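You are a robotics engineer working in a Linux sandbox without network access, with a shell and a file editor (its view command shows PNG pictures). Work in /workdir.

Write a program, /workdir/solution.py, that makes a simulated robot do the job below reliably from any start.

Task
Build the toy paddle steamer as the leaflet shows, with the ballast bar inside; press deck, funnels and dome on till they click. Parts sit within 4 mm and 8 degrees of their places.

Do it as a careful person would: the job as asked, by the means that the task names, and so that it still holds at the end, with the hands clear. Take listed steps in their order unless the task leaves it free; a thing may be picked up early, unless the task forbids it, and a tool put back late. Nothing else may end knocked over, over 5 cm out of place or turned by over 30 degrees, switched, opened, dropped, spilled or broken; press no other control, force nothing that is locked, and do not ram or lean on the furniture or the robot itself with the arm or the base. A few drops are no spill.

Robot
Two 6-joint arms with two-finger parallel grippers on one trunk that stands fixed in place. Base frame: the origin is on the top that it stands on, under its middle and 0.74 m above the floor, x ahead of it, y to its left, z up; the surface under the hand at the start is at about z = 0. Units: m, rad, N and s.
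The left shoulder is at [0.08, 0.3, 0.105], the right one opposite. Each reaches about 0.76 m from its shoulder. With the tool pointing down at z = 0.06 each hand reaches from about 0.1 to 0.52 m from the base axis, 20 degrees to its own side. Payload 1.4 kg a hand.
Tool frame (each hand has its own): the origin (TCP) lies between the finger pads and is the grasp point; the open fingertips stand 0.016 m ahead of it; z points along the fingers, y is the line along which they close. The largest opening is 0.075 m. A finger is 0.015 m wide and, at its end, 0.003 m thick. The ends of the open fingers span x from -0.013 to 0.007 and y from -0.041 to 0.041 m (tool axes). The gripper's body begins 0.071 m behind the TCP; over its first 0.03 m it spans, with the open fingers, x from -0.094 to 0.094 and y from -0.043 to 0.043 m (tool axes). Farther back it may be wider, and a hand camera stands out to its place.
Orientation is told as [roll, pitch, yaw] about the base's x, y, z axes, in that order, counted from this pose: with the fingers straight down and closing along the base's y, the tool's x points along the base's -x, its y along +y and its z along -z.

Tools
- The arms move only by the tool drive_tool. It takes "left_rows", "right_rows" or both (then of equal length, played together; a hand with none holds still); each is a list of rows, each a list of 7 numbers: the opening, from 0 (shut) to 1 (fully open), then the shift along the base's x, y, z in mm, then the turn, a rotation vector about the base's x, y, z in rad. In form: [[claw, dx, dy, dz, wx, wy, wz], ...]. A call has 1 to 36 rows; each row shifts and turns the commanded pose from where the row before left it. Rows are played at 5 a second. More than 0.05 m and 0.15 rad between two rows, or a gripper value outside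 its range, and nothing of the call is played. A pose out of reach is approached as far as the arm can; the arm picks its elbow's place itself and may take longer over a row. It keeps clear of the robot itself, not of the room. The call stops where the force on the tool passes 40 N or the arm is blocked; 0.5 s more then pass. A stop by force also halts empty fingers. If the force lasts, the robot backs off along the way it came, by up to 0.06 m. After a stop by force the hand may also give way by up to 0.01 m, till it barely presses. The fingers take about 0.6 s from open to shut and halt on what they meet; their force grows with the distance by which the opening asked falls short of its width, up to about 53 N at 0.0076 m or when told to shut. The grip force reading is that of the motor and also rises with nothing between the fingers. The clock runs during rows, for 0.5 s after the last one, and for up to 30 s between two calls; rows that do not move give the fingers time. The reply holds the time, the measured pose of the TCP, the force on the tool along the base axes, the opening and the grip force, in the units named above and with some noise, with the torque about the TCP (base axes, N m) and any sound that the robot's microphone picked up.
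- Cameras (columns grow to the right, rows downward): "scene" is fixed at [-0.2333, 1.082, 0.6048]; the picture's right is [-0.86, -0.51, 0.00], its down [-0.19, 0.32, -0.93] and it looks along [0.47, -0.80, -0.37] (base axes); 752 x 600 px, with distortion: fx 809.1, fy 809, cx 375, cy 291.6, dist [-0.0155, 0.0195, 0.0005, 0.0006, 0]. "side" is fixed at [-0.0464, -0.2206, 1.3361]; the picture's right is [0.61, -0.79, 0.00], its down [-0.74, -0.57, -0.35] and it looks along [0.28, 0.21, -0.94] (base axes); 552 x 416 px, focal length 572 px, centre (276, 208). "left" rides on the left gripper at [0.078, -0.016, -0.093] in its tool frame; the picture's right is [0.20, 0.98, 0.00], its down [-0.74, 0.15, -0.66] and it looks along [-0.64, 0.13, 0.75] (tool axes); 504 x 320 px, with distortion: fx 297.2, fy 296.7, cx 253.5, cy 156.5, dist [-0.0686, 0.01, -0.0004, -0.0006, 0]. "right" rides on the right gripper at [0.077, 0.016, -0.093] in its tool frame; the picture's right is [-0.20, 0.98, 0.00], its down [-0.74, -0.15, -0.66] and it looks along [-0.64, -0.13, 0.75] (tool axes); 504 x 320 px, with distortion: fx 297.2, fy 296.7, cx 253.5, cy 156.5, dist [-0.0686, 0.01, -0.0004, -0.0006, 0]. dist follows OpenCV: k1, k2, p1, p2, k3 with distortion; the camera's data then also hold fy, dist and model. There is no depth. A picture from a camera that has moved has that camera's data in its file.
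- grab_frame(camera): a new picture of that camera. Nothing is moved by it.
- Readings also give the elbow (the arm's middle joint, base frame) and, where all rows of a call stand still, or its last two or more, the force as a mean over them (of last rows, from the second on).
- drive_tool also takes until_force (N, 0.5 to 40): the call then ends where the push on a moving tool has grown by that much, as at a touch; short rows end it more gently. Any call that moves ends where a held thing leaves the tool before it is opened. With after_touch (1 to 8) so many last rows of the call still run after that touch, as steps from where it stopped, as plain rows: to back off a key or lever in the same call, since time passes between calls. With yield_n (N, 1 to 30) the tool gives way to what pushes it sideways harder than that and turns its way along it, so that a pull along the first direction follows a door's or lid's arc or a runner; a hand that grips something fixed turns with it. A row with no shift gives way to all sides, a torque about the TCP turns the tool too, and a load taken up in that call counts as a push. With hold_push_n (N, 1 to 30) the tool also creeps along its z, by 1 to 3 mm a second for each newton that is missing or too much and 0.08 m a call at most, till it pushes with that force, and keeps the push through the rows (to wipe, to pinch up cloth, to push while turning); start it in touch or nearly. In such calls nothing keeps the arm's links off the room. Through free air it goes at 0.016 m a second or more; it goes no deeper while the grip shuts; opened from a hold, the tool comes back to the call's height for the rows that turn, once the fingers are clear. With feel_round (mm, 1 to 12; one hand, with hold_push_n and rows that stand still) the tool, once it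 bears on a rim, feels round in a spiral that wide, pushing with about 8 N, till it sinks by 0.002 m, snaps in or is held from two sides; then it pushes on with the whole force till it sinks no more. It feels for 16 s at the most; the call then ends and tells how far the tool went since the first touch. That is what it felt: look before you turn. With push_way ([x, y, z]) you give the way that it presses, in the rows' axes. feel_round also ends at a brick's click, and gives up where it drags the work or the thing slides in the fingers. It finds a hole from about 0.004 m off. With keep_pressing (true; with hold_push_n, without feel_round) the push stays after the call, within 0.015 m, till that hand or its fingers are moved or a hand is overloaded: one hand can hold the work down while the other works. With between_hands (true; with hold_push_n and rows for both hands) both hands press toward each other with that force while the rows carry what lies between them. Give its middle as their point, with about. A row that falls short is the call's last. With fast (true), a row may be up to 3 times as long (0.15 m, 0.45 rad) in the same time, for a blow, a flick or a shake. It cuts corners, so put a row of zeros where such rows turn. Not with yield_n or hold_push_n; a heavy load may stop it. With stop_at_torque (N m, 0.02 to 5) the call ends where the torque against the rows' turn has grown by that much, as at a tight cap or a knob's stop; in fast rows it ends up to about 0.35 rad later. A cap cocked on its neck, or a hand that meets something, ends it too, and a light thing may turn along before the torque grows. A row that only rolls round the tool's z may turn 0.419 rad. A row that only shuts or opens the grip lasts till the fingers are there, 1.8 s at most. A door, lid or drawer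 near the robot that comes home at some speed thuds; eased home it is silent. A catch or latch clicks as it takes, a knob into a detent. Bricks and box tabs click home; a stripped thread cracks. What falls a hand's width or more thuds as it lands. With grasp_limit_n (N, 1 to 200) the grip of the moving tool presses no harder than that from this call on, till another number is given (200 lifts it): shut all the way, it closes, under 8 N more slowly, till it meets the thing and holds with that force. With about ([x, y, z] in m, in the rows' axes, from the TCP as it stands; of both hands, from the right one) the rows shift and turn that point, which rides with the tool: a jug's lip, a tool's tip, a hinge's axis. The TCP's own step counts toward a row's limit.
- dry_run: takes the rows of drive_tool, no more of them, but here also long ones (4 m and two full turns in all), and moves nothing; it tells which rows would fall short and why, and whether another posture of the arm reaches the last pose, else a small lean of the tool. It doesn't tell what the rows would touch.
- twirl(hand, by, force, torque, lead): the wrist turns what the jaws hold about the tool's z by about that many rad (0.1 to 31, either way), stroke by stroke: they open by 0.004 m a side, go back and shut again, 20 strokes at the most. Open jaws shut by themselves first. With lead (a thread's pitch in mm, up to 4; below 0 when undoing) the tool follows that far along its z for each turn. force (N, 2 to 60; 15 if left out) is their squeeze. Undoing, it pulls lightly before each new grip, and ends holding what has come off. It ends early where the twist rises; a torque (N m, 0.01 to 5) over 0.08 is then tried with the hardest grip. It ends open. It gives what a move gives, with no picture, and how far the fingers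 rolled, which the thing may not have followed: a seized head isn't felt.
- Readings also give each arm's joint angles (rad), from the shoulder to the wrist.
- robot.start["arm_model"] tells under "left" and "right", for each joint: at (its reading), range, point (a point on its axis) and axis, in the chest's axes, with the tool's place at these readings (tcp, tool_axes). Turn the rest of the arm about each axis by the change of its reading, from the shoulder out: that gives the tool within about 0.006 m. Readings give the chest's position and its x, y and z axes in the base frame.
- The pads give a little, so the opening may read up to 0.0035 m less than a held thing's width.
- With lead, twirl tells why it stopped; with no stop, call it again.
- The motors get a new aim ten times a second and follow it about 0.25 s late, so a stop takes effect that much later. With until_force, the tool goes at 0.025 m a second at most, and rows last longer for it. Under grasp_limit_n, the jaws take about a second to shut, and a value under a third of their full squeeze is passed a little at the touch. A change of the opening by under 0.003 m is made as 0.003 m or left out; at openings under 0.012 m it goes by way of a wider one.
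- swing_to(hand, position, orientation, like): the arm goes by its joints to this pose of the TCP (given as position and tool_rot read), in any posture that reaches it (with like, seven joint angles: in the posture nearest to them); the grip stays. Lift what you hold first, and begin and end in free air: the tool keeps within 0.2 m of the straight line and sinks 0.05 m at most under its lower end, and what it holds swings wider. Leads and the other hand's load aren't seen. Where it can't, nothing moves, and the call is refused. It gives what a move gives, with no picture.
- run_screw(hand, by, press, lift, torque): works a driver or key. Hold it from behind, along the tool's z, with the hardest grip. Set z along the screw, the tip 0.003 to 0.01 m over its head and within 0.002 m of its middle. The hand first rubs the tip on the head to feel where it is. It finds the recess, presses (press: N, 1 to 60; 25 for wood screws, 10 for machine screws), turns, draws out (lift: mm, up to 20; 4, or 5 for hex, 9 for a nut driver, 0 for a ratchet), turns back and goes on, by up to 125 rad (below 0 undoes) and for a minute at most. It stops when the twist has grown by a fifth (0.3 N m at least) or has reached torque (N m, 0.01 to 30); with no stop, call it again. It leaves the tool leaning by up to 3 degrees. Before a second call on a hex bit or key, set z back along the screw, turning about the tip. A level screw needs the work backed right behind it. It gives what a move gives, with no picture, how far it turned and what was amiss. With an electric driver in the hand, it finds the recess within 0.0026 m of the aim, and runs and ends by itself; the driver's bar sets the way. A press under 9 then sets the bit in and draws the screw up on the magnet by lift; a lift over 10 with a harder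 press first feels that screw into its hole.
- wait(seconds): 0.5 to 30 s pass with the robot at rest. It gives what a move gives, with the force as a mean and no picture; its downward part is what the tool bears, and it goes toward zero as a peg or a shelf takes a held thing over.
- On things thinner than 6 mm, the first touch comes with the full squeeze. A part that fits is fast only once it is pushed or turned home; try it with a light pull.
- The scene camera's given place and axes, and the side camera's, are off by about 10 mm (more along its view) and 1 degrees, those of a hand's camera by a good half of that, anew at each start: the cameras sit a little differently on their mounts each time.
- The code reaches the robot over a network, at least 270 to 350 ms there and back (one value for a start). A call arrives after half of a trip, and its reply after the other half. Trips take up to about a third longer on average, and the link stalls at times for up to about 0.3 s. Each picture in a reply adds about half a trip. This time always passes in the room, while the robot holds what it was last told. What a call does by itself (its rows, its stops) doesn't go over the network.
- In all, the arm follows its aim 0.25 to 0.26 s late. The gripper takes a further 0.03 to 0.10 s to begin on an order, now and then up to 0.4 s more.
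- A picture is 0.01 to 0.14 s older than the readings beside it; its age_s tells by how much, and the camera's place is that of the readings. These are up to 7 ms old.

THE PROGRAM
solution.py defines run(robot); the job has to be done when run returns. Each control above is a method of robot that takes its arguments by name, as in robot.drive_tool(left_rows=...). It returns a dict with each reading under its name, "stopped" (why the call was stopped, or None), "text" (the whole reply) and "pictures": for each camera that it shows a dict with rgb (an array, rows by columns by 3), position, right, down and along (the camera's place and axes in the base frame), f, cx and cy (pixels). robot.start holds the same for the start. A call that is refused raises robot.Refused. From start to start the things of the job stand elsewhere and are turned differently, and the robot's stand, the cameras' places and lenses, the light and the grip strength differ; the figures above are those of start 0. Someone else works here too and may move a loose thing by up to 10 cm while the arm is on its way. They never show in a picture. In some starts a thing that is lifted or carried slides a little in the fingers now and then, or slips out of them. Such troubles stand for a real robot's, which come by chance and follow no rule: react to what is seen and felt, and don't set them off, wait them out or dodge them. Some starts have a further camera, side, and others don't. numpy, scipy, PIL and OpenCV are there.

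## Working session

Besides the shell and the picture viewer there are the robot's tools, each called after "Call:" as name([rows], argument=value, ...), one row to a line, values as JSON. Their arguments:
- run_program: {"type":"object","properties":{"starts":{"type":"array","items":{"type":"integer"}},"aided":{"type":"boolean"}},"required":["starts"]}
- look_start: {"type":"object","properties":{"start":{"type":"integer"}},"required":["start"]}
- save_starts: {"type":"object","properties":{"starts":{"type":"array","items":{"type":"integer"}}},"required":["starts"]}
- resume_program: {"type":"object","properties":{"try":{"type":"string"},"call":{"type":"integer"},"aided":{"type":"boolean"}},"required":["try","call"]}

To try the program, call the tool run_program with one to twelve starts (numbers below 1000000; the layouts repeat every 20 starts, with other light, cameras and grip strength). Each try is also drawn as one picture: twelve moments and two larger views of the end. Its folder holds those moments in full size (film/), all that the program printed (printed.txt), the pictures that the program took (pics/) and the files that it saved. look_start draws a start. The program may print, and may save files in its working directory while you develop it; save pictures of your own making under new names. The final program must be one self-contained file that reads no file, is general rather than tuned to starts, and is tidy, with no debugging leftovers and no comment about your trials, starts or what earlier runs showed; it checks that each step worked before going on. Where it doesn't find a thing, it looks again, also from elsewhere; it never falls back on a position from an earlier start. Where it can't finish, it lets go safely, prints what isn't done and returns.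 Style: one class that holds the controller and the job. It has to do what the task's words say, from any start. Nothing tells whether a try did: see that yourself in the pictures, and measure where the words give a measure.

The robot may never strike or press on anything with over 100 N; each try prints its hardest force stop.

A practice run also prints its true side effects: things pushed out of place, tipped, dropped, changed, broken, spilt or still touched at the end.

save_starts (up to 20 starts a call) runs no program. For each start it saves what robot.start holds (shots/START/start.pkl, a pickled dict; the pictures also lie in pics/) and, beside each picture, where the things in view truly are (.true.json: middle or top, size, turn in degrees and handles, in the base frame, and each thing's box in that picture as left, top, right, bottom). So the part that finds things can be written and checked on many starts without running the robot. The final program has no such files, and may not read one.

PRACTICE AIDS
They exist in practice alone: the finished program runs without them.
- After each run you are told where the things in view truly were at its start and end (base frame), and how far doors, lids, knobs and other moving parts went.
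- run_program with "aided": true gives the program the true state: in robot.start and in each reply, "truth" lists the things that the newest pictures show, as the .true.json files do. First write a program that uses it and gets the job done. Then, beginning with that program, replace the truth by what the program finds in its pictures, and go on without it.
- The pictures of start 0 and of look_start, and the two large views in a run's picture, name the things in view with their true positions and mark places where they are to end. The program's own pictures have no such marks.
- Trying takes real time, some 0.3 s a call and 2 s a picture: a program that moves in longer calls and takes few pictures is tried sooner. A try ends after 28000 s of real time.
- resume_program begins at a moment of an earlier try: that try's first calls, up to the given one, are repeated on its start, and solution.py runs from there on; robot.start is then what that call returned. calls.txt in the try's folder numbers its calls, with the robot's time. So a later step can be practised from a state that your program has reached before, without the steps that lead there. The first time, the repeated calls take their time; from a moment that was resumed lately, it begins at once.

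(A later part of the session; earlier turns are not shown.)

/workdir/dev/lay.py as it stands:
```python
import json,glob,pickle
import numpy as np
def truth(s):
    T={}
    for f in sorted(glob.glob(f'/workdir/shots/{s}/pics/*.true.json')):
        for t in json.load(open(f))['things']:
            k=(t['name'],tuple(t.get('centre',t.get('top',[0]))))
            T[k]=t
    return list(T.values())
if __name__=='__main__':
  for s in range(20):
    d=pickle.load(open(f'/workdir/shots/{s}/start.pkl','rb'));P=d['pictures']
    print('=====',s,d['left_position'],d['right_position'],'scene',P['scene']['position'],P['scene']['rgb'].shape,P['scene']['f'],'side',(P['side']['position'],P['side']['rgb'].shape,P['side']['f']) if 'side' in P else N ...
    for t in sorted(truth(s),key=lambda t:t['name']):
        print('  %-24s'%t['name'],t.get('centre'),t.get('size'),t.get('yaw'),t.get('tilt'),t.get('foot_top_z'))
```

View /workdir/v/scenes.png

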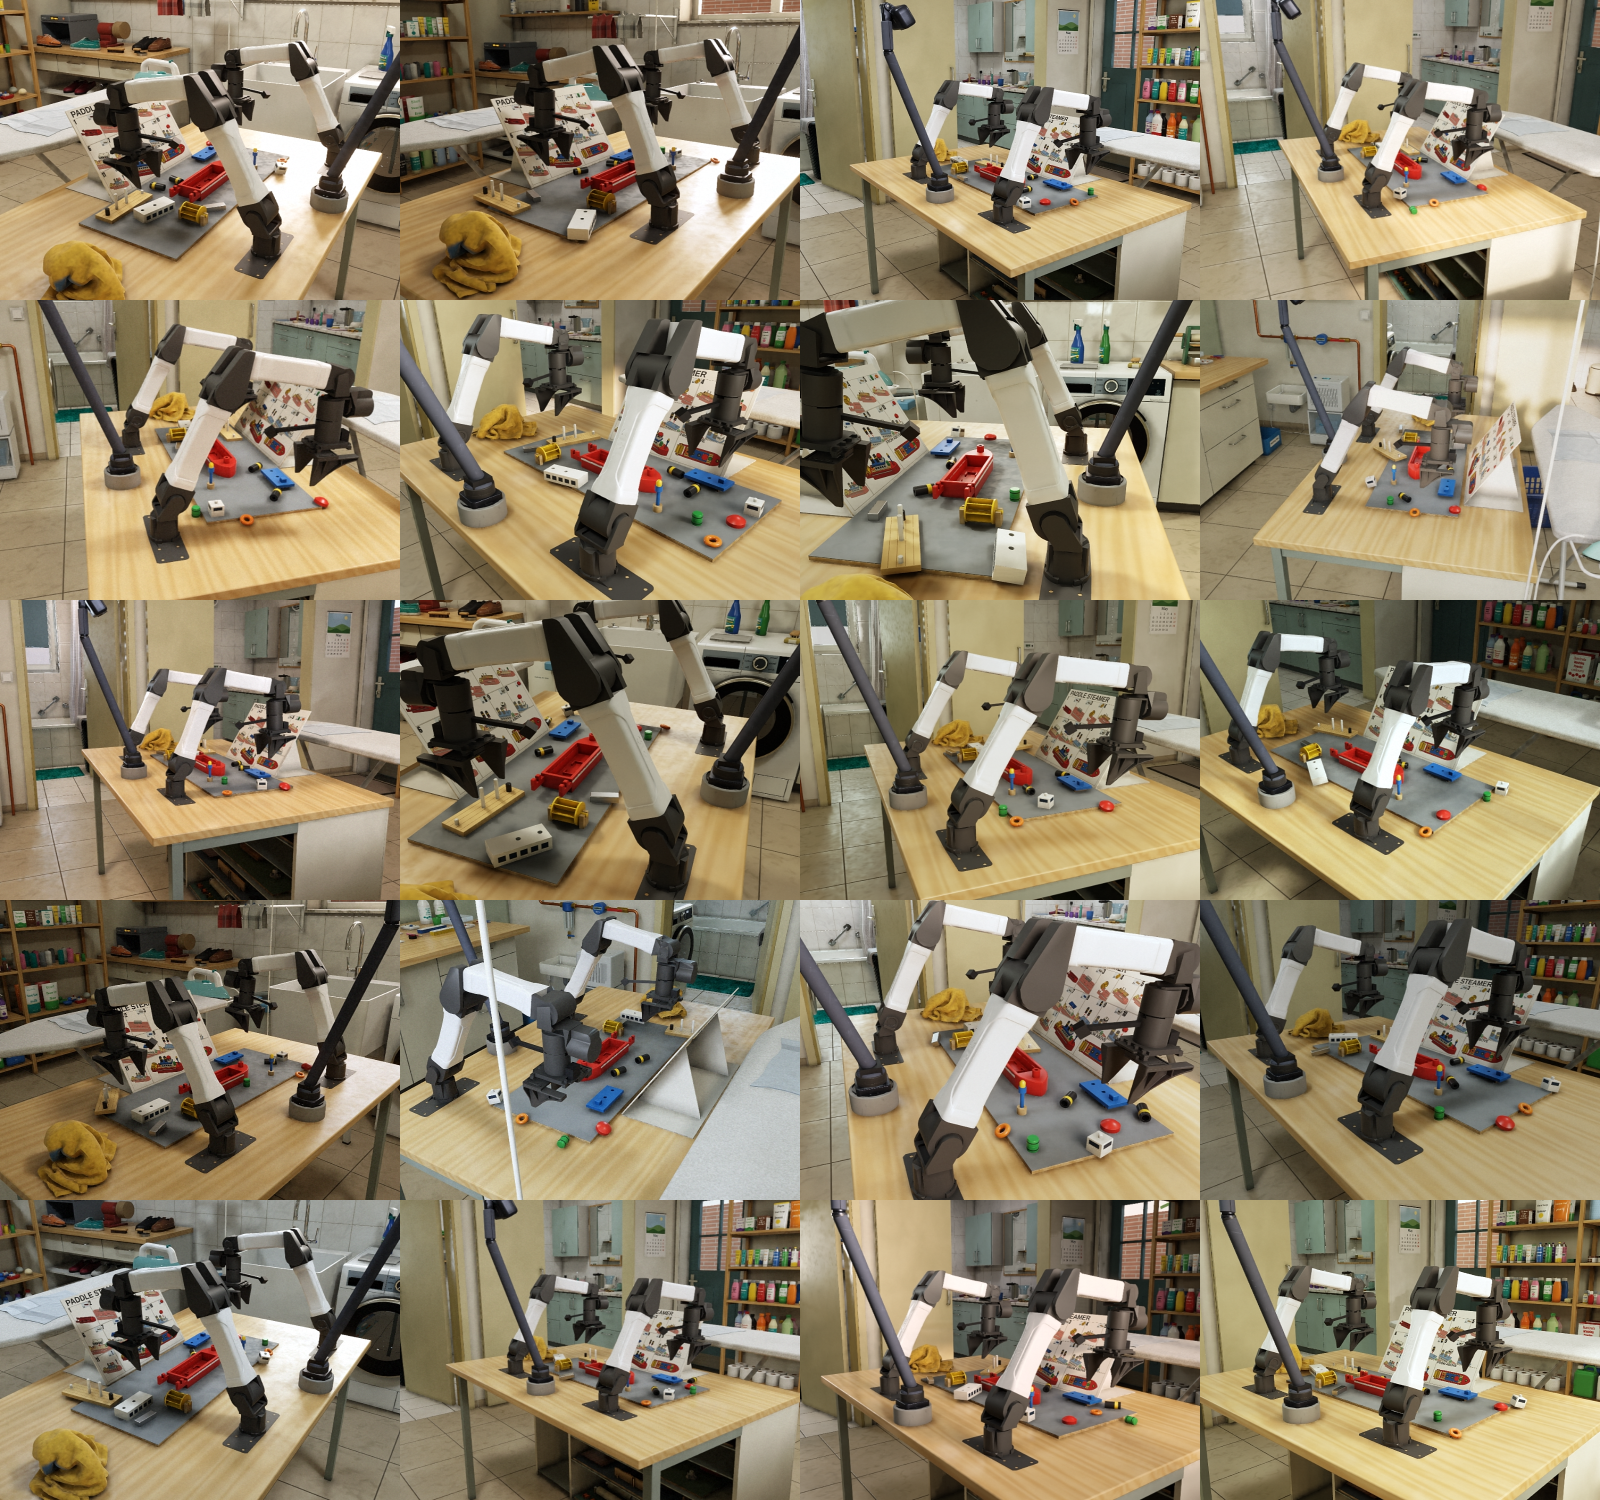

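View /workdir/v/sides.png

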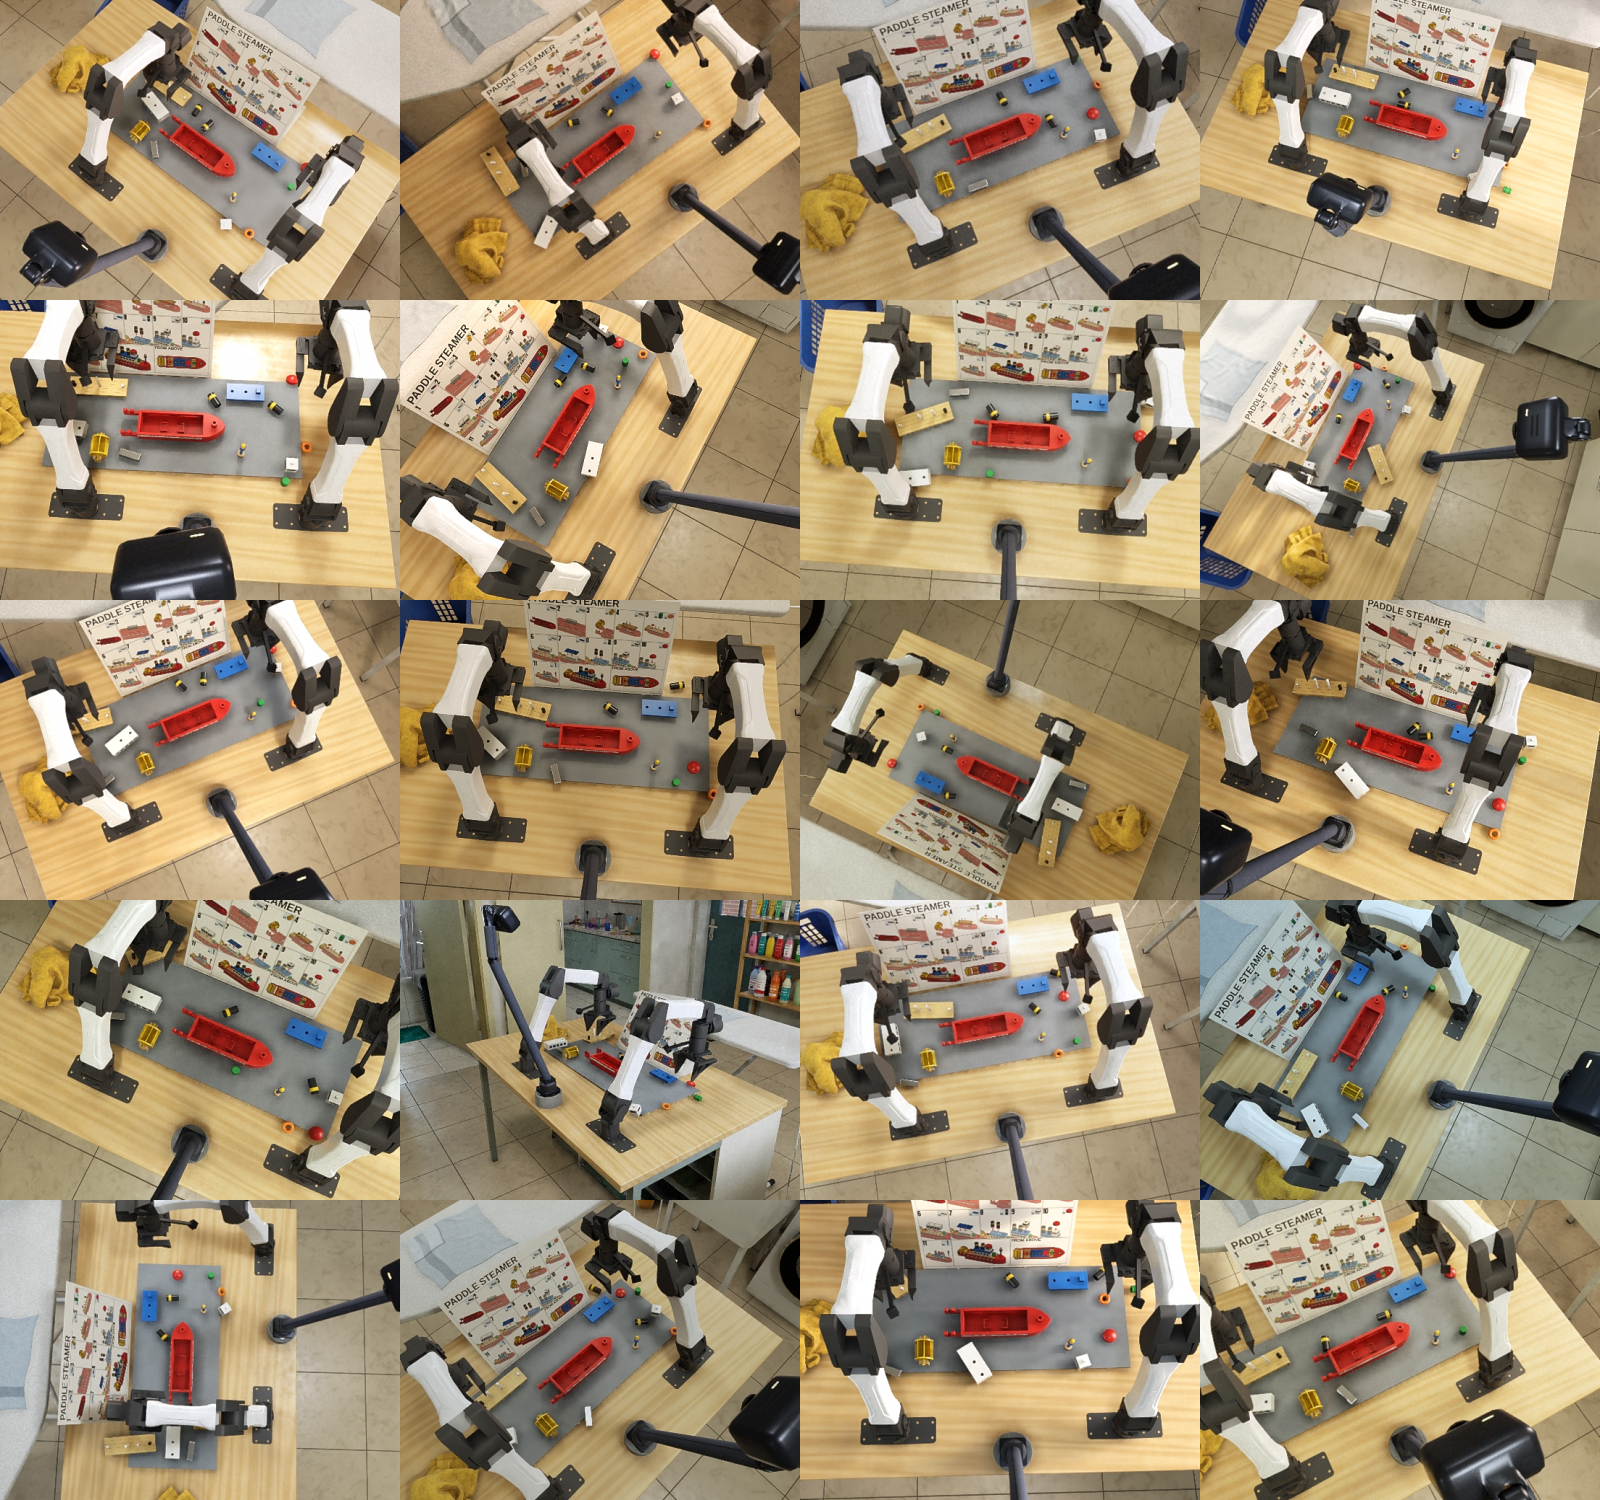

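```bash
cd /workdir && cat > dev/lay2.py <<'E'
from lay import *
names=['grey work board','toy hull','ballast bar','paddle wheel','toy deck','toy cabin','cabin roof','toy funnel','toy wheelhouse','wheelhouse dome','toy mast','toy lifebuoy','toy barrel','paddle steamer leaflet']
TT=[truth(s) for s in range(20)]
print(set(t['name'] for T in TT for t in T))
for n in names:
    print(n, set(tuple(t['size']) for T in TT for t in T if t['name']==n))
    o=[]
    for s in range(20):
        for t in TT[s]:
            if t['name']==n: o.append('%d:(%d,%d,%d y%d t%d)'%(s,*[round(1000*c) for c in t['centre']],t['yaw'],t['tilt']))
    print('   ',' '.join(o))
E
cd dev; python3 lay2.py
```

```text
{'cabin roof', 'toy deck', 'paddle wheel', 'paddle steamer leaflet', 'ballast bar', 'toy barrel', 'grey work board', 'toy funnel', 'toy lifebuoy', 'toy cabin', 'toy hull', 'brown work board', 'yellow t-shirt', 'toy wheelhouse', 'toy mast', 'wheelhouse dome'}
grey work board {(0.72, 0.3, 0.04)}
    0:(365,80,20 y-90 t0) 1:(315,130,20 y-90 t0) 2:(315,30,20 y-90 t0) 3:(315,-20,20 y-90 t0) 4:(315,80,20 y-90 t0) 5:(365,-70,20 y-90 t0) 6:(315,-20,20 y-90 t0) 7:(365,30,20 y-90 t0) 9:(365,30,20 y-90 t0) 10:(365,130,20 y-90 t0) 11:(315,-70,20 y-90 t0) 12:(315,30,20 y-90 t0) 13:(365,80,20 y-90 t0) 14:(365,30,20 y-90 t0) 15:(365,-70,20 y-90 t0) 16:(365,130,20 y-90 t0) 17:(315,-20,20 y-90 t0) 18:(365,30,20 y-90 t0) 19:(315,-20,20 y-90 t0)
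toy hull {(0.289, 0.076, 0.056)}
    0:(345,81,37 y-90 t0) 1:(295,131,37 y-90 t0) 2:(295,31,37 y-90 t0) 3:(295,-19,37 y-90 t0) 4:(295,81,37 y-90 t0) 5:(345,-69,37 y-90 t0) 6:(295,-19,37 y-90 t0) 7:(345,31,37 y-90 t0) 8:(295,-19,37 y-90 t0) 9:(345,31,37 y-90 t0) 10:(345,131,37 y-90 t0) 11:(295,-69,37 y-90 t0) 12:(295,31,37 y-90 t0) 13:(345,81,37 y-90 t0) 14:(345,31,37 y-90 t0) 15:(345,-69,37 y-90 t0) 16:(345,131,37 y-90 t0) 17:(295,-19,37 y-90 t0) 18:(345,31,37 y-90 t0) 19:(295,-19,37 y-90 t0)
ballast bar {(0.06, 0.02, 0.016)}
    0:(252,201,17 y-133 t0) 1:(411,377,17 y155 t0) 2:(179,142,17 y-93 t0) 3:(312,344,16 y25 t23) 4:(206,197,17 y-105 t0) 5:(282,226,17 y-25 t0) 6:(423,180,17 y98 t0) 7:(195,387,10 y99 t90) 8:(216,323,17 y-69 t0) 9:(232,130,17 y19 t0) 10:(236,444,17 y-80 t0) 11:(268,213,17 y-96 t0) 12:(235,349,17 y-70 t0) 13:(263,354,17 y-90 t0) 14:(208,307,15 y71 t22) 15:(201,202,14 y-17 t12) 16:(304,427,17 y84 t0) 17:(159,69,16 y142 t15) 18:(220,323,17 y-111 t0) 19:(200,84,17 y-160 t0)
paddle wheel {(0.048, 0.08, 0.048)}
    0:(270,279,36 y-90 t11) 1:(220,329,36 y-90 t11) 2:(220,229,36 y-90 t11) 3:(220,179,36 y-90 t11) 4:(220,279,36 y-90 t11) 5:(270,129,36 y-90 t11) 6:(220,179,36 y-90 t11) 7:(270,229,36 y-90 t11) 8:(220,179,36 y-90 t11) 9:(270,229,36 y-90 t11) 10:(270,329,36 y-90 t11) 11:(220,129,36 y-90 t11) 12:(220,229,36 y-90 t11) 13:(270,279,36 y-90 t11) 14:(270,229,36 y-90 t11) 15:(270,129,36 y-90 t11) 16:(270,329,36 y-90 t11) 17:(220,179,36 y-90 t11) 18:(270,229,36 y-90 t11) 19:(220,179,36 y-90 t11)
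toy deck {(0.172, 0.058, 0.061)}
    0:(465,315,40 y-90 t0) 1:(454,451,40 y175 t0) 2:(395,239,40 y96 t0) 3:(415,215,40 y-90 t0) 4:(415,315,40 y-90 t0) 5:(427,205,40 y-14 t0) 6:(332,279,40 y112 t0) 7:(201,96,38 y-46 t6) 8:(434,312,40 y-98 t0) 9:(438,258,40 y81 t0) 10:(480,434,40 y-166 t0) 11:(422,244,40 y105 t0) 12:(474,333,39 y-41 t6) 13:(514,403,40 y8 t0) 14:(446,206,40 y-100 t0) 15:(465,165,40 y-90 t0) 16:(511,413,40 y6 t0) 17:(415,215,40 y-90 t0) 18:(511,338,40 y-144 t0) 19:(388,275,40 y92 t0)
toy cabin {(0.104, 0.046, 0.028)}
    0:(376,301,23 y-105 t0) 1:(189,443,23 y118 t0) 2:(295,363,23 y83 t0) 3:(315,250,23 y-90 t0) 4:(275,382,23 y85 t0) 5:(225,-6,23 y-73 t0) 6:(148,295,20 y99 t11) 7:(474,260,23 y99 t0) 8:(324,224,23 y107 t0) 9:(311,341,23 y51 t0) 10:(339,444,23 y89 t0) 11:(158,19,22 y-120 t10) 12:(315,300,23 y-90 t0) 13:(280,437,23 y177 t0) 14:(364,347,23 y1 t0) 15:(330,269,23 y-32 t0) 16:(365,400,23 y-90 t0) 17:(289,314,23 y-117 t0) 18:(234,95,23 y31 t0) 19:(292,320,23 y69 t0)
cabin roof {(0.11, 0.052, 0.021)}
    0:(465,-120,30 y-90 t0) 1:(415,-70,30 y-90 t0) 2:(415,-170,30 y-90 t0) 3:(415,-220,30 y-90 t0) 4:(415,-120,30 y-90 t0) 5:(465,-270,30 y-90 t0) 6:(415,-220,30 y-90 t0) 7:(465,-170,30 y-90 t0) 8:(415,-220,30 y-90 t0) 9:(465,-170,30 y-90 t0) 10:(465,-70,30 y-90 t0) 11:(415,-270,30 y-90 t0) 12:(415,-170,30 y-90 t0) 13:(465,-120,30 y-90 t0) 14:(465,-170,30 y-90 t0) 15:(465,-270,30 y-90 t0) 16:(465,-70,30 y-90 t0) 17:(415,-220,30 y-90 t0) 18:(465,-170,30 y-90 t0) 19:(415,-220,30 y-90 t0)
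toy funnel {(0.022, 0.022, 0.044)}
    0:(456,179,20 y143 t90) 0:(433,114,20 y11 t90) 1:(397,26,20 y37 t90) 1:(437,145,20 y-95 t90) 2:(409,-31,20 y7 t90) 2:(282,-144,20 y-175 t90) 3:(359,9,20 y88 t90) 3:(403,22,20 y-28 t90) 4:(371,-208,20 y-144 t90) 4:(387,-30,20 y-161 t90) 5:(447,-185,20 y-99 t90) 5:(392,-271,20 y-178 t90) 6:(369,73,20 y53 t90) 6:(364,-104,20 y-97 t90) 7:(464,-20,20 y169 t90) 7:(334,-264,20 y-63 t90) 8:(425,-34,20 y-172 t90) 8:(416,-116,20 y-23 t90) 9:(555,-227,11 y103 t90) 9:(454,-18,20 y-133 t90) 10:(323,-67,20 y135 t90) 10:(479,21,20 y148 t90) 11:(370,-140,20 y121 t90) 11:(383,-97,20 y153 t90) 12:(387,51,20 y-40 t90) 12:(282,-243,20 y55 t90) 13:(424,31,20 y156 t90) 13:(451,139,20 y157 t90) 14:(498,-262,20 y105 t90) 14:(384,-161,20 y75 t90) 15:(477,-149,20 y141 t90) 15:(339,-250,20 y-166 t90) 16:(385,-102,20 y160 t90) 16:(415,33,20 y-49 t90) 17:(495,-275,11 y-165 t90) 17:(276,-294,20 y-151 t90) 18:(471,-13,20 y-143 t90) 18:(487,-267,20 y129 t90) 19:(368,74,20 y164 t90) 19:(371,-118,20 y99 t90)
toy wheelhouse {(0.032, 0.032, 0.038)}
    0:(195,-141,24 y127 t14) 1:(284,-193,28 y83 t0) 2:(181,-259,28 y-105 t0) 3:(166,-291,28 y31 t0) 4:(197,-247,28 y178 t0) 5:(414,-409,28 y-169 t0) 6:(434,-403,23 y-104 t17) 7:(195,-179,23 y-169 t19) 8:(349,-361,28 y158 t0) 9:(533,-330,24 y38 t14) 10:(320,-177,28 y-138 t0) 11:(461,-452,19 y-163 t0) 12:(274,-306,28 y-87 t0) 13:(202,-256,25 y28 t18) 14:(349,-324,28 y-73 t0) 15:(531,-416,24 y-121 t16) 16:(200,-67,24 y-54 t16) 17:(270,-361,28 y-146 t0) 18:(230,-195,28 y-74 t0) 19:(479,-391,23 y56 t19)
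wheelhouse dome {(0.038, 0.038, 0.018)}
    0:(513,-241,18 y46 t0) 1:(461,-237,16 y97 t23) 2:(256,-277,18 y149 t0) 3:(471,-330,16 y110 t25) 4:(474,-262,15 y51 t22) 5:(349,-403,18 y-122 t0) 6:(322,-376,18 y167 t0) 7:(503,-298,18 y5 t0) 8:(426,-386,16 y-156 t26) 9:(285,-281,18 y-32 t0) 10:(461,-241,15 y70 t19) 11:(236,-408,18 y-26 t0) 12:(166,-297,18 y75 t0) 13:(521,-224,16 y-81 t26) 14:(411,-272,18 y-166 t0) 15:(280,-445,14 y-52 t17) 16:(371,-189,18 y-35 t0) 17:(415,-330,18 y-90 t0) 18:(304,-277,18 y-177 t0) 19:(411,-372,18 y-98 t0)
toy mast {(0.016, 0.016, 0.08)}
    0:(275,-110,49 y-90 t0) 1:(225,-60,49 y-90 t0) 2:(225,-160,49 y-90 t0) 3:(225,-210,49 y-90 t0) 4:(225,-110,49 y-90 t0) 5:(275,-260,49 y-90 t0) 6:(225,-210,49 y-90 t0) 7:(275,-160,49 y-90 t0) 8:(225,-210,49 y-90 t0) 9:(275,-160,49 y-90 t0) 10:(275,-60,49 y-90 t0) 11:(225,-260,49 y-90 t0) 12:(225,-160,49 y-90 t0) 14:(275,-160,49 y-90 t0) 15:(275,-260,49 y-90 t0) 16:(275,-60,49 y-90 t0) 17:(225,-210,49 y-90 t0) 18:(275,-160,49 y-90 t0) 19:(225,-210,49 y-90 t0)
toy lifebuoy {(0.033, 0.033, 0.01)}
    0:(218,-215,14 y-42 t0) 1:(152,-229,10 y20 t19) 2:(339,-333,13 y-91 t31) 3:(249,-385,12 y143 t28) 4:(258,-295,10 y-159 t17) 5:(256,-405,14 y149 t0) 7:(379,-338,11 y-13 t24) 8:(212,-375,14 y59 t0) 9:(207,-339,10 y18 t20) 10:(211,-241,10 y-94 t20) 11:(150,-416,10 y22 t17) 12:(150,-223,10 y148 t17) 13:(321,-289,11 y172 t21) 14:(212,-210,13 y122 t33) 15:(371,-437,11 y-166 t25) 16:(212,-131,13 y-74 t32) 17:(172,-353,14 y-128 t0) 18:(412,-271,14 y-166 t0) 19:(176,-386,12 y-121 t26)
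toy barrel {(0.021, 0.021, 0.026)}
    0:(424,-235,22 y51 t0) 1:(342,-203,22 y156 t0) 2:(450,-307,22 y-155 t0) 3:(162,-409,10 y173 t90) 4:(151,-232,13 y31 t0) 5:(293,-347,22 y74 t0) 6:(176,66,22 y-75 t0) 7:(292,-299,22 y124 t0) 8:(258,-262,22 y-54 t0) 9:(232,-226,22 y-141 t0) 10:(204,-172,13 y-84 t0) 11:(394,-443,13 y153 t0) 12:(232,-31,22 y-92 t0) 13:(462,-313,10 y-174 t90) 14:(242,-278,22 y-147 t0) 15:(200,-334,13 y82 t0) 16:(252,-187,22 y-88 t0) 17:(373,-377,22 y-20 t0) 18:(441,-364,10 y4 t90) 19:(217,-299,22 y-123 t0)
paddle steamer leaflet {(0.42, 0.193, 0.265)}
    0:(615,93,133 y-90 t0) 1:(573,107,133 y-90 t0) 2:(565,30,133 y-90 t0) 4:(569,191,133 y-91 t0) 5:(615,-70,133 y-90 t0) 6:(565,-20,133 y-90 t0) 7:(624,-35,133 y-90 t0) 8:(570,-39,133 y-90 t0) 9:(615,30,133 y-90 t0) 10:(619,109,133 y-91 t0) 11:(565,-70,133 y-90 t0) 12:(565,30,133 y-90 t0) 13:(621,70,133 y-91 t0) 14:(625,103,133 y-90 t0) 15:(615,-70,133 y-90 t0) 16:(626,127,133 y-90 t0) 18:(615,30,133 y-90 t0)
```

```bash
cd /workdir && cat > solution.py <<'E'
import numpy as np, pickle, os, sys, time
from scipy.spatial.transform import Rotation as Rot
D=np.diag([-1.,1,-1])
def run(robot):
    print(os.getcwd(), sys.version, os.cpu_count())
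    print([a for a in dir(robot) if not a.startswith('_')])
    st=robot.start
    log=[]
    def go(h,p,rpy,g=1):
        nonlocal st
        p0=np.array(st[h+'_position']);R0=Rot.from_euler('xyz',st[h+'_tool_rot'])
        d=np.array(p)-p0;w=(Rot.from_euler('xyz',rpy)*R0.inv()).as_rotvec()
        n=int(max(np.linalg.norm(d)/0.04,np.linalg.norm(w)/0.14))+1
        rows=[[g,*(d*1000/n),*(w/n)] for i in range(n)]
        st=robot.drive_tool(**{h+'_rows':rows})
        print('GO',h,p,rpy);print(st['text'],list(st.keys()),list(st.get('pictures',{}).keys()))
    def pic(c):
        r=robot.grab_frame(camera=c); log.append(r); print(r['text'],list(r.keys()))
    go('left',[0.35,0.29,0.22],[0,0,0])
    go('left',[0.38,0.10,0.24],[0,-0.45,-0.15]);pic('left')
    for y in (0.24,0.14,0.04,-0.05):
        for x,z in ((0.545,0.215),(0.51,0.14),(0.48,0.09)):
            go('left',[x,y,z],[0,-0.45,-0.15]);pic('left')
    pickle.dump(log,open('log.pkl','wb'))
E
```

```text
(no output)
```

Call:
run_program(starts=[0], aided=true)

```text
start 0: the program ran to its end; ended at 27 s after 27 calls; force stops 0; side effects: none; picture: runs/002_start0/film.png
truly, at the start (base frame, m): ballast bar middle [0.252, 0.201, 0.017], turned -133.0 degrees; paddle wheel middle [0.27, 0.279, 0.036], turned -90.0 degrees; toy cabin middle [0.376, 0.301, 0.023], turned -105.0 degrees; cabin roof middle [0.465, -0.12, 0.03], turned -90.0 degrees; toy wheelhouse middle [0.195, -0.141, 0.024], turned 127.0 degrees; toy lifebuoy middle [0.218, -0.215, 0.014], turned -42.0 degrees; toy barrel middle [0.424, -0.235, 0.022], turned 51.0 degrees; toy mast middle [0.275, -0.11, 0.049], turned -90.0 degrees; toy deck middle [0.465, 0.315, 0.04], turned -90.0 degrees; toy funnel middle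 [0.456, 0.179, 0.02], turned 143.0 degrees; toy funnel middle [0.433, 0.114, 0.02], turned 11.0 degrees; wheelhouse dome middle [0.513, -0.241, 0.018], turned 46.0 degrees; grey work board middle [0.365, 0.08, 0.02], turned -90.0 degrees; toy hull middle [0.345, 0.081, 0.037], turned -90.0 degrees; paddle steamer leaflet middle [0.615, 0.093, 0.133], turned -90.0 degrees; yellow t-shirt middle [0.324, 0.614, 0.032], its own corners (two of the hem, then the upper outer ends) [[0.235, 0.606, 0.002], [0.309, 0.619, 0.001], [0.368, 0.516, 0.001], [0.265, 0.69, 0.001]], the middle of its top edge [0.411, 0.591, 0.002], 22% lying open
truly, at the end (base frame, m): ballast bar middle [0.252, 0.201, 0.017], turned -133.0 degrees; paddle wheel middle [0.27, 0.279, 0.036], turned -90.0 degrees; toy cabin middle [0.376, 0.301, 0.023], turned -105.0 degrees; cabin roof middle [0.465, -0.12, 0.03], turned -90.0 degrees; toy wheelhouse middle [0.195, -0.141, 0.024], turned 127.0 degrees; toy lifebuoy middle [0.218, -0.215, 0.014], turned -42.0 degrees; toy barrel middle [0.424, -0.235, 0.022], turned 51.0 degrees; toy mast middle [0.275, -0.11, 0.049], turned -90.0 degrees; toy deck middle [0.465, 0.315, 0.04], turned -90.0 degrees; toy funnel middle [0.456, 0.179, 0.02], turned 143.0 degrees; toy funnel middle [0.433, 0.114, 0.02], turned 11.0 degrees; wheelhouse dome middle [0.513, -0.241, 0.018], turned 46.0 degrees; toy hull middle [0.345, 0.081, 0.037], turned -90.0 degrees; grey work board middle [0.365, 0.08, 0.02], turned -90.0 degrees; paddle steamer leaflet middle [0.615, 0.093, 0.133], turned -90.0 degrees
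't take that pose from this posture; short by 0.026 m and 0.035 rad)
right_position: [0.398, -0.2931, 0.1211]
right_tool_rot: [0.016, 0.021, -0.009]
right_force: [0.1, 0.4, -1.1]
right_moment: [0.05, -0.06, 0.0]
right_width: 0.0749
right_grasp_force: 0.0
right_joint angles: [0.01, 0.452, 0.0, 1.286, 1.422, 1.553, 0.021]
right_elbow: [0.195, -0.2991, 0.342]
left joints allow a turn about the tool's z of: [0.0, 0.0]
chest position: [-0.0001, 0.0, 0.1051]
chest axes: [[1.0, 0.0, 0.0], [0.0, 1.0, 0.0], [0.0, 0.0, 1.0]] ['stopped', 'text', 't', 'left_position', 'left_tool_rot', 'left_force', 'left_moment', 'left_width', 'left_grasp_force', 'left_joint angles', 'left_elbow', 'left hand out of reach, approached as far as the arm can', 'right_position', 'right_tool_rot', 'right_force', 'right_moment', 'right_width', 'right_grasp_force', 'right_joint angles', 'right_elbow', "left joints allow a turn about the tool's z of", 'chest position', 'chest axes', 'truth', 'pictures'] []
taken ['stopped', 'text', 'taken', 'truth', 'pictures']
GO left [0.48, -0.05, 0.09] [0, -0.45, -0.15]
t: 26.4
left_position: [0.479, -0.0244, 0.1021]
left_tool_rot: [0.011, -0.427, -0.164]
left_force: [-1.7, 1.1, 0.4]
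left_moment: [0.0, 0.13, -0.12]
left_width: 0.0749
left_grasp_force: 0.0
left_joint angles: [0.689, 1.049, 0.0, 0.335, 1.386, 1.789, 0.487]
left_elbow: [0.2518, 0.1419, 0.2361]
left hand out of reach, approached as far as the arm can: row 2 (row 2: the arm can't take that pose from this posture; short by 0.029 m and 0.017 rad)
right_position: [0.398, -0.2931, 0.1211]
right_tool_rot: [0.016, 0.021, -0.01]
right_force: [0.1, 0.4, -0.7]
right_moment: [-0.02, 0.0, 0.0]
right_width: 0.0749
right_grasp_force: 0.0
right_joint angles: [0.01, 0.452, 0.0, 1.286, 1.422, 1.553, 0.021]
right_elbow: [0.195, -0.2991, 0.342]
left joints allow a turn about the tool's z of: [0.0, 0.0]
chest position: [-0.0001, 0.0, 0.1051]
chest axes: [[1.0, 0.0, 0.0], [0.0, 1.0, 0.0], [0.0, 0.0, 1.0]] ['stopped', 'text', 't', 'left_position', 'left_tool_rot', 'left_force', 'left_moment', 'left_width', 'left_grasp_force', 'left_joint angles', 'left_elbow', 'left hand out of reach, approached as far as the arm can', 'right_position', 'right_tool_rot', 'right_force', 'right_moment', 'right_width', 'right_grasp_force', 'right_joint angles', 'right_elbow', "left joints allow a turn about the tool's z of", 'chest position', 'chest axes', 'truth', 'pictures'] []
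taken ['stopped', 'text', 'taken', 'truth', 'pictures']
```

```bash
cd /workdir && ls -R runs | head -100; head -120 runs/002_start0/printed.txt | cut -c1-300; cat runs/002_start0/calls.txt | cut -c1-200
```

```text
runs:
002_start0

runs/002_start0:
calls.txt
film
film.png
log.pkl
pics
printed.txt
solution.py

runs/002_start0/film:
00_0s.png
01_0s.png
02_6s.png
03_6s.png
04_12s.png
05_12s.png
06_18s.png
07_18s.png
08_23s.png
09_23s.png
10_27s.png
11_27s.png

runs/002_start0/pics:
000_left.json
000_left.png
000_right.json
000_right.png
000_scene.json
000_scene.png
000_side.json
000_side.png
003_left.json
003_left.png
006_left.json
006_left.png
008_left.json
008_left.png
010_left.json
010_left.png
013_left.json
013_left.png
015_left.json
015_left.png
017_left.json
017_left.png
020_left.json
020_left.png
022_left.json
022_left.png
024_left.json
024_left.png
027_left.json
027_left.png
029_left.json
029_left.png
031_left.json
031_left.png
/workdir/runs/002_start0 3.13.15 (main, Aug  5 2026, 12:25:43) [GCC 15.3.0] 2
['Refused', 'start']
GO left [0.35, 0.29, 0.22] [0, 0, 0]
t: 1.3
left_position: [0.3765, 0.2915, 0.1543]
left_tool_rot: [-0.016, 0.009, 0.004]
left_force: [-1.5, 0.5, -3.5]
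left_moment: [-0.01, -0.09, -0.07]
left_width: 0.0749
left_grasp_force: 0.1
left_joint angles: [0.016, 0.365, 0.0, 1.278, 1.508, 1.555, 0.019]
left_elbow: [0.1739, 0.298, 0.3521]
left hand out of reach, approached as far as the arm can: row 2 (row 2: joint 4 at its end (1 is at the shoulder); short by 0.024 m and 0.0 rad)
right_position: [0.398, -0.2931, 0.1211]
right_tool_rot: [0.016, 0.021, -0.009]
right_force: [0.8, -0.4, -0.8]
right_moment: [0.01, 0.01, 0.0]
right_width: 0.0749
right_grasp_force: 0.1
right_joint angles: [0.01, 0.452, 0.0, 1.286, 1.422, 1.553, 0.021]
right_elbow: [0.195, -0.2991, 0.342]
left joints allow a turn about the tool's z of: [2.094, -2.094]
chest position: [-0.0001, 0.0, 0.1051]
chest axes: [[1.0, 0.0, 0.0], [0.0, 1.0, 0.0], [0.0, 0.0, 1.0]] ['stopped', 'text', 't', 'left_position', 'left_tool_rot', 'left_force', 'left_moment', 'left_width', 'left_grasp_force', 'left_joint angles', 'left_elbow', 'left hand out of reach, approached as far as the arm can', 'right_position', '
GO left [0.38, 0.1, 0.24] [0, -0.45, -0.15]
t: 3.3
left_position: [0.3694, 0.1014, 0.2497]
left_tool_rot: [-0.01, -0.44, -0.176]
left_force: [-5.6, 3.9, -4.5]
left_moment: [0.03, 0.09, -0.11]
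left_width: 0.0749
left_grasp_force: 0.2
left_joint angles: [0.602, 0.274, 0.0, 1.005, 1.454, 1.738, 0.389]
left_elbow: [0.1349, 0.248, 0.3589]
right_position: [0.398, -0.2931, 0.1211]
right_tool_rot: [0.016, 0.021, -0.009]
right_force: [0.4, -0.1, 0.1]
right_moment: [-0.04, -0.03, 0.01]
right_width: 0.0749
right_grasp_force: 0.0
right_joint angles: [0.01, 0.452, 0.0, 1.286, 1.422, 1.553, 0.021]
right_elbow: [0.195, -0.2991, 0.342]
left joints allow a turn about the tool's z of: [2.618, -1.571]
chest position: [-0.0001, 0.0, 0.1051]
chest axes: [[1.0, 0.0, 0.0], [0.0, 1.0, 0.0], [0.0, 0.0, 1.0]] ['stopped', 'text', 't', 'left_position', 'left_tool_rot', 'left_force', 'left_moment', 'left_width', 'left_grasp_force', 'left_joint angles', 'left_elbow', 'right_position', 'right_tool_rot', 'right_force', 'right_moment', 'right_width
taken ['stopped', 'text', 'taken', 'truth', 'pictures']
GO left [0.545, 0.24, 0.215] [0, -0.45, -0.15]
t: 5.9
left_position: [0.5426, 0.2145, 0.2276]
left_tool_rot: [0.016, -0.566, -0.11]
left_force: [-5.1, 0.7, -5.0]
left_moment: [-0.08, -0.53, 0.11]
left_width: 0.0749
left_grasp_force: 0.2
left_joint angles: [0.19, 0.764, 0.0, 0.367, 1.447, 1.63, 0.068]
left_elbow: [0.2589, 0.2619, 0.296]
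left hand out of reach, approached as far as the arm can: row 6 (row 6: joint 4 at its end (1 is at the shoulder); short by 0.039 m and 0.0 rad)
right_position: [0.398, -0.2931, 0.1211]
right_tool_rot: [0.016, 0.021, -0.009]
right_force: [-0.7, 0.4, -0.6]
right_moment: [-0.04, -0.01, 0.02]
right_width: 0.0749
right_grasp_force: 0.0
right_joint angles: [0.01, 0.452, 0.0, 1.286, 1.422, 1.553, 0.021]
right_elbow: [0.195, -0.2991, 0.342]
left joints allow a turn about the tool's z of: [2.094, -2.094]
chest position: [-0.0001, 0.0, 0.1051]
chest axes: [[1.0, 0.0, 0.0], [0.0, 1.0, 0.0], [0.0, 0.0, 1.0]] ['stopped', 'text', 't', 'left_position', 'left_tool_rot', 'left_force', 'left_moment', 'left_width', 'left_grasp_force', 'left_joint angles', 'left_elbow', 'left hand out of reach, approached as far as the arm can', 'right_position', '
taken ['stopped', 'text', 'taken', 'truth', 'pictures']
GO left [0.51, 0.24, 0.14] [0, -0.45, -0.15]
t: 7.9
left_position: [0.4863, 0.2414, 0.1178]
left_tool_rot: [0.009, -0.305, -0.155]
left_force: [8.6, -2.0, 2.7]
left_moment: [0.08, 0.1, 0.08]
left_width: 0.0749
left_grasp_force: 0.0
left_joint angles: [0.14, 0.51, 0.0, 1.203, 1.124, 1.576, -0.014]
left_elbow: [0.208, 0.279, 0.3349]
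right_position: [0.398, -0.2931, 0.1211]
right_tool_rot: [0.016, 0.021, -0.009]
right_force: [-0.1, -0.4, 0.7]
right_moment: [0.01, -0.03, 0.0]
right_width: 0.0749
right_grasp_force: 0.0
right_joint angles: [0.01, 0.452, 0.0, 1.286, 1.422, 1.553, 0.021]
right_elbow: [0.195, -0.2991, 0.342]
left joints allow a turn about the tool's z of: [2.094, -2.094]
chest position: [-0.0001, 0.0, 0.1051]
chest axes: [[1.0, 0.0, 0.0], [0.0, 1.0, 0.0], [0.0, 0.0, 1.0]] ['stopped', 'text', 't', 'left_position', 'left_tool_rot', 'left_force', 'left_moment', 'left_width', 'left_grasp_force', 'left_joint angles', 'left_elbow', 'right_position', 'right_tool_rot', 'right_force', 'right_moment', 'right_width
taken ['stopped', 'text', 'taken', 'truth', 'pictures']
GO left [0.48, 0.24, 0.09] [0, -0.45, -0.15]
t: 9.6
left_position: [0.4735, 0.2411, 0.0901]
left_tool_rot: [0.004, -0.421, -0.162]
left_force: [6.8, -1.4, 1.1]
left_moment: [0.07, 0.07, 0.05]
left_width: 0.0749
left_grasp_force: 0.0
left_joint angles: [0.141, 0.342, 0.0, 1.574, 0.805, 1.566, -0.021]
left_elbow: [0.1681, 0.2852, 0.3538]
right_position: [0.398, -0.2931, 0.1211]
right_tool_rot: [0.016, 0.021, -0.009]
right_force: [-0.5, 0.0, -0.2]
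right_moment: [-0.03, -0.02, 0.0]
right_width: 0.0749
right_grasp_force: 0.0
right_joint angles: [0.01, 0.452, 0.0, 1.286, 1.422, 1.553, 0.021]
right_elbow: [0.195, -0.2991, 0.342]
left joints allow a turn about the tool's z of: [2.094, -2.094]
chest position: [-0.0001, 0.0, 0.1051]
chest axes: [[1.0, 0.0, 0.0], [0.0, 1.0, 0.0], [0.0, 0.0, 1.0]] ['stopped', 'text', 't', 'left_position', 'left_tool_rot', 'left_force', 'left_moment', 'left_width', 'left_grasp_force', 'left_joint angles', 'left_elbow', 'right_position', 'right_tool_rot', 'right_force', 'right_moment', 'right_width
taken ['stopped', 'text', 'taken', 'truth', 'pictures']
GO left [0.545, 0.14, 0.215] [0, -0.45, -0.15]
t: 12.0
left_position: [0.5447, 0.1554, 0.2051]
left_tool_rot: [-0.023, -0.55, -0.171]
left_force: [-5.4, 1.1, -2.1]
left_moment: [-0.07, -0.09, -0.08]
left_width: 0.0749
1 1.3 s drive_tool
2 3.3 s drive_tool
3 3.7 s grab_frame
4 5.9 s drive_tool
5 6.2 s grab_frame
6 7.9 s drive_tool
7 8.2 s grab_frame
8 9.6 s drive_tool
9 10.0 s grab_frame
10 12.0 s drive_tool
11 12.3 s grab_frame
12 13.8 s drive_tool
13 14.2 s grab_frame
14 15.6 s drive_tool
15 15.9 s grab_frame
16 17.8 s drive_tool
17 18.1 s grab_frame
18 19.5 s drive_tool
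19 19.8 s grab_frame
20 21.4 s drive_tool
21 21.7 s grab_frame
22 23.1 s drive_tool
23 23.4 s grab_frame
24 24.6 s drive_tool
25 24.9 s grab_frame
26 26.4 s drive_tool
27 26.7 s grab_frame
```

```bash
cd /workdir && cat > dev/mont.py <<'E'
import cv2,numpy as np,sys
def mont(ims,out,cols=3,scale=1.0,rot=False,labels=None):
    L=[]
    for k,im in enumerate(ims):
        lab=labels[k] if labels else None
        if isinstance(im,str):
            lab=lab or im.split('/')[-1]; im=cv2.imread(im)
        if rot: im=im[::-1,::-1]
        im=np.ascontiguousarray(im)
        if scale!=1: im=cv2.resize(im,None,fx=scale,fy=scale,interpolation=cv2.INTER_CUBIC if scale>1 else cv2.INTER_AREA)
        if lab:
            cv2.putText(im,lab,(3,14),0,0.5,(0,0,0),3);cv2.putText(im,lab,(3,14),0,0.5,(0,255,255),1)
        L.append(im)
    H=max(i.shape[0] for i in L);W=max(i.shape[1] for i in L)
    rows=(len(L)+cols-1)//cols
    M=np.zeros((rows*H,cols*W,3),np.uint8)
    for k,im in enumerate(L): M[k//cols*H:k//cols*H+im.shape[0],k%cols*W:k%cols*W+im.shape[1]]=im
    cv2.imwrite(out,M)
if __name__=='__main__':
    mont(sys.argv[5:],sys.argv[1],int(sys.argv[2]),float(sys.argv[3]),int(sys.argv[4]))
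E
python3 dev/mont.py v/a.png 3 1.25 1 $(ls runs/002_start0/pics/*left.png | tail -13 | head -12)
```

```text
(no output)
```

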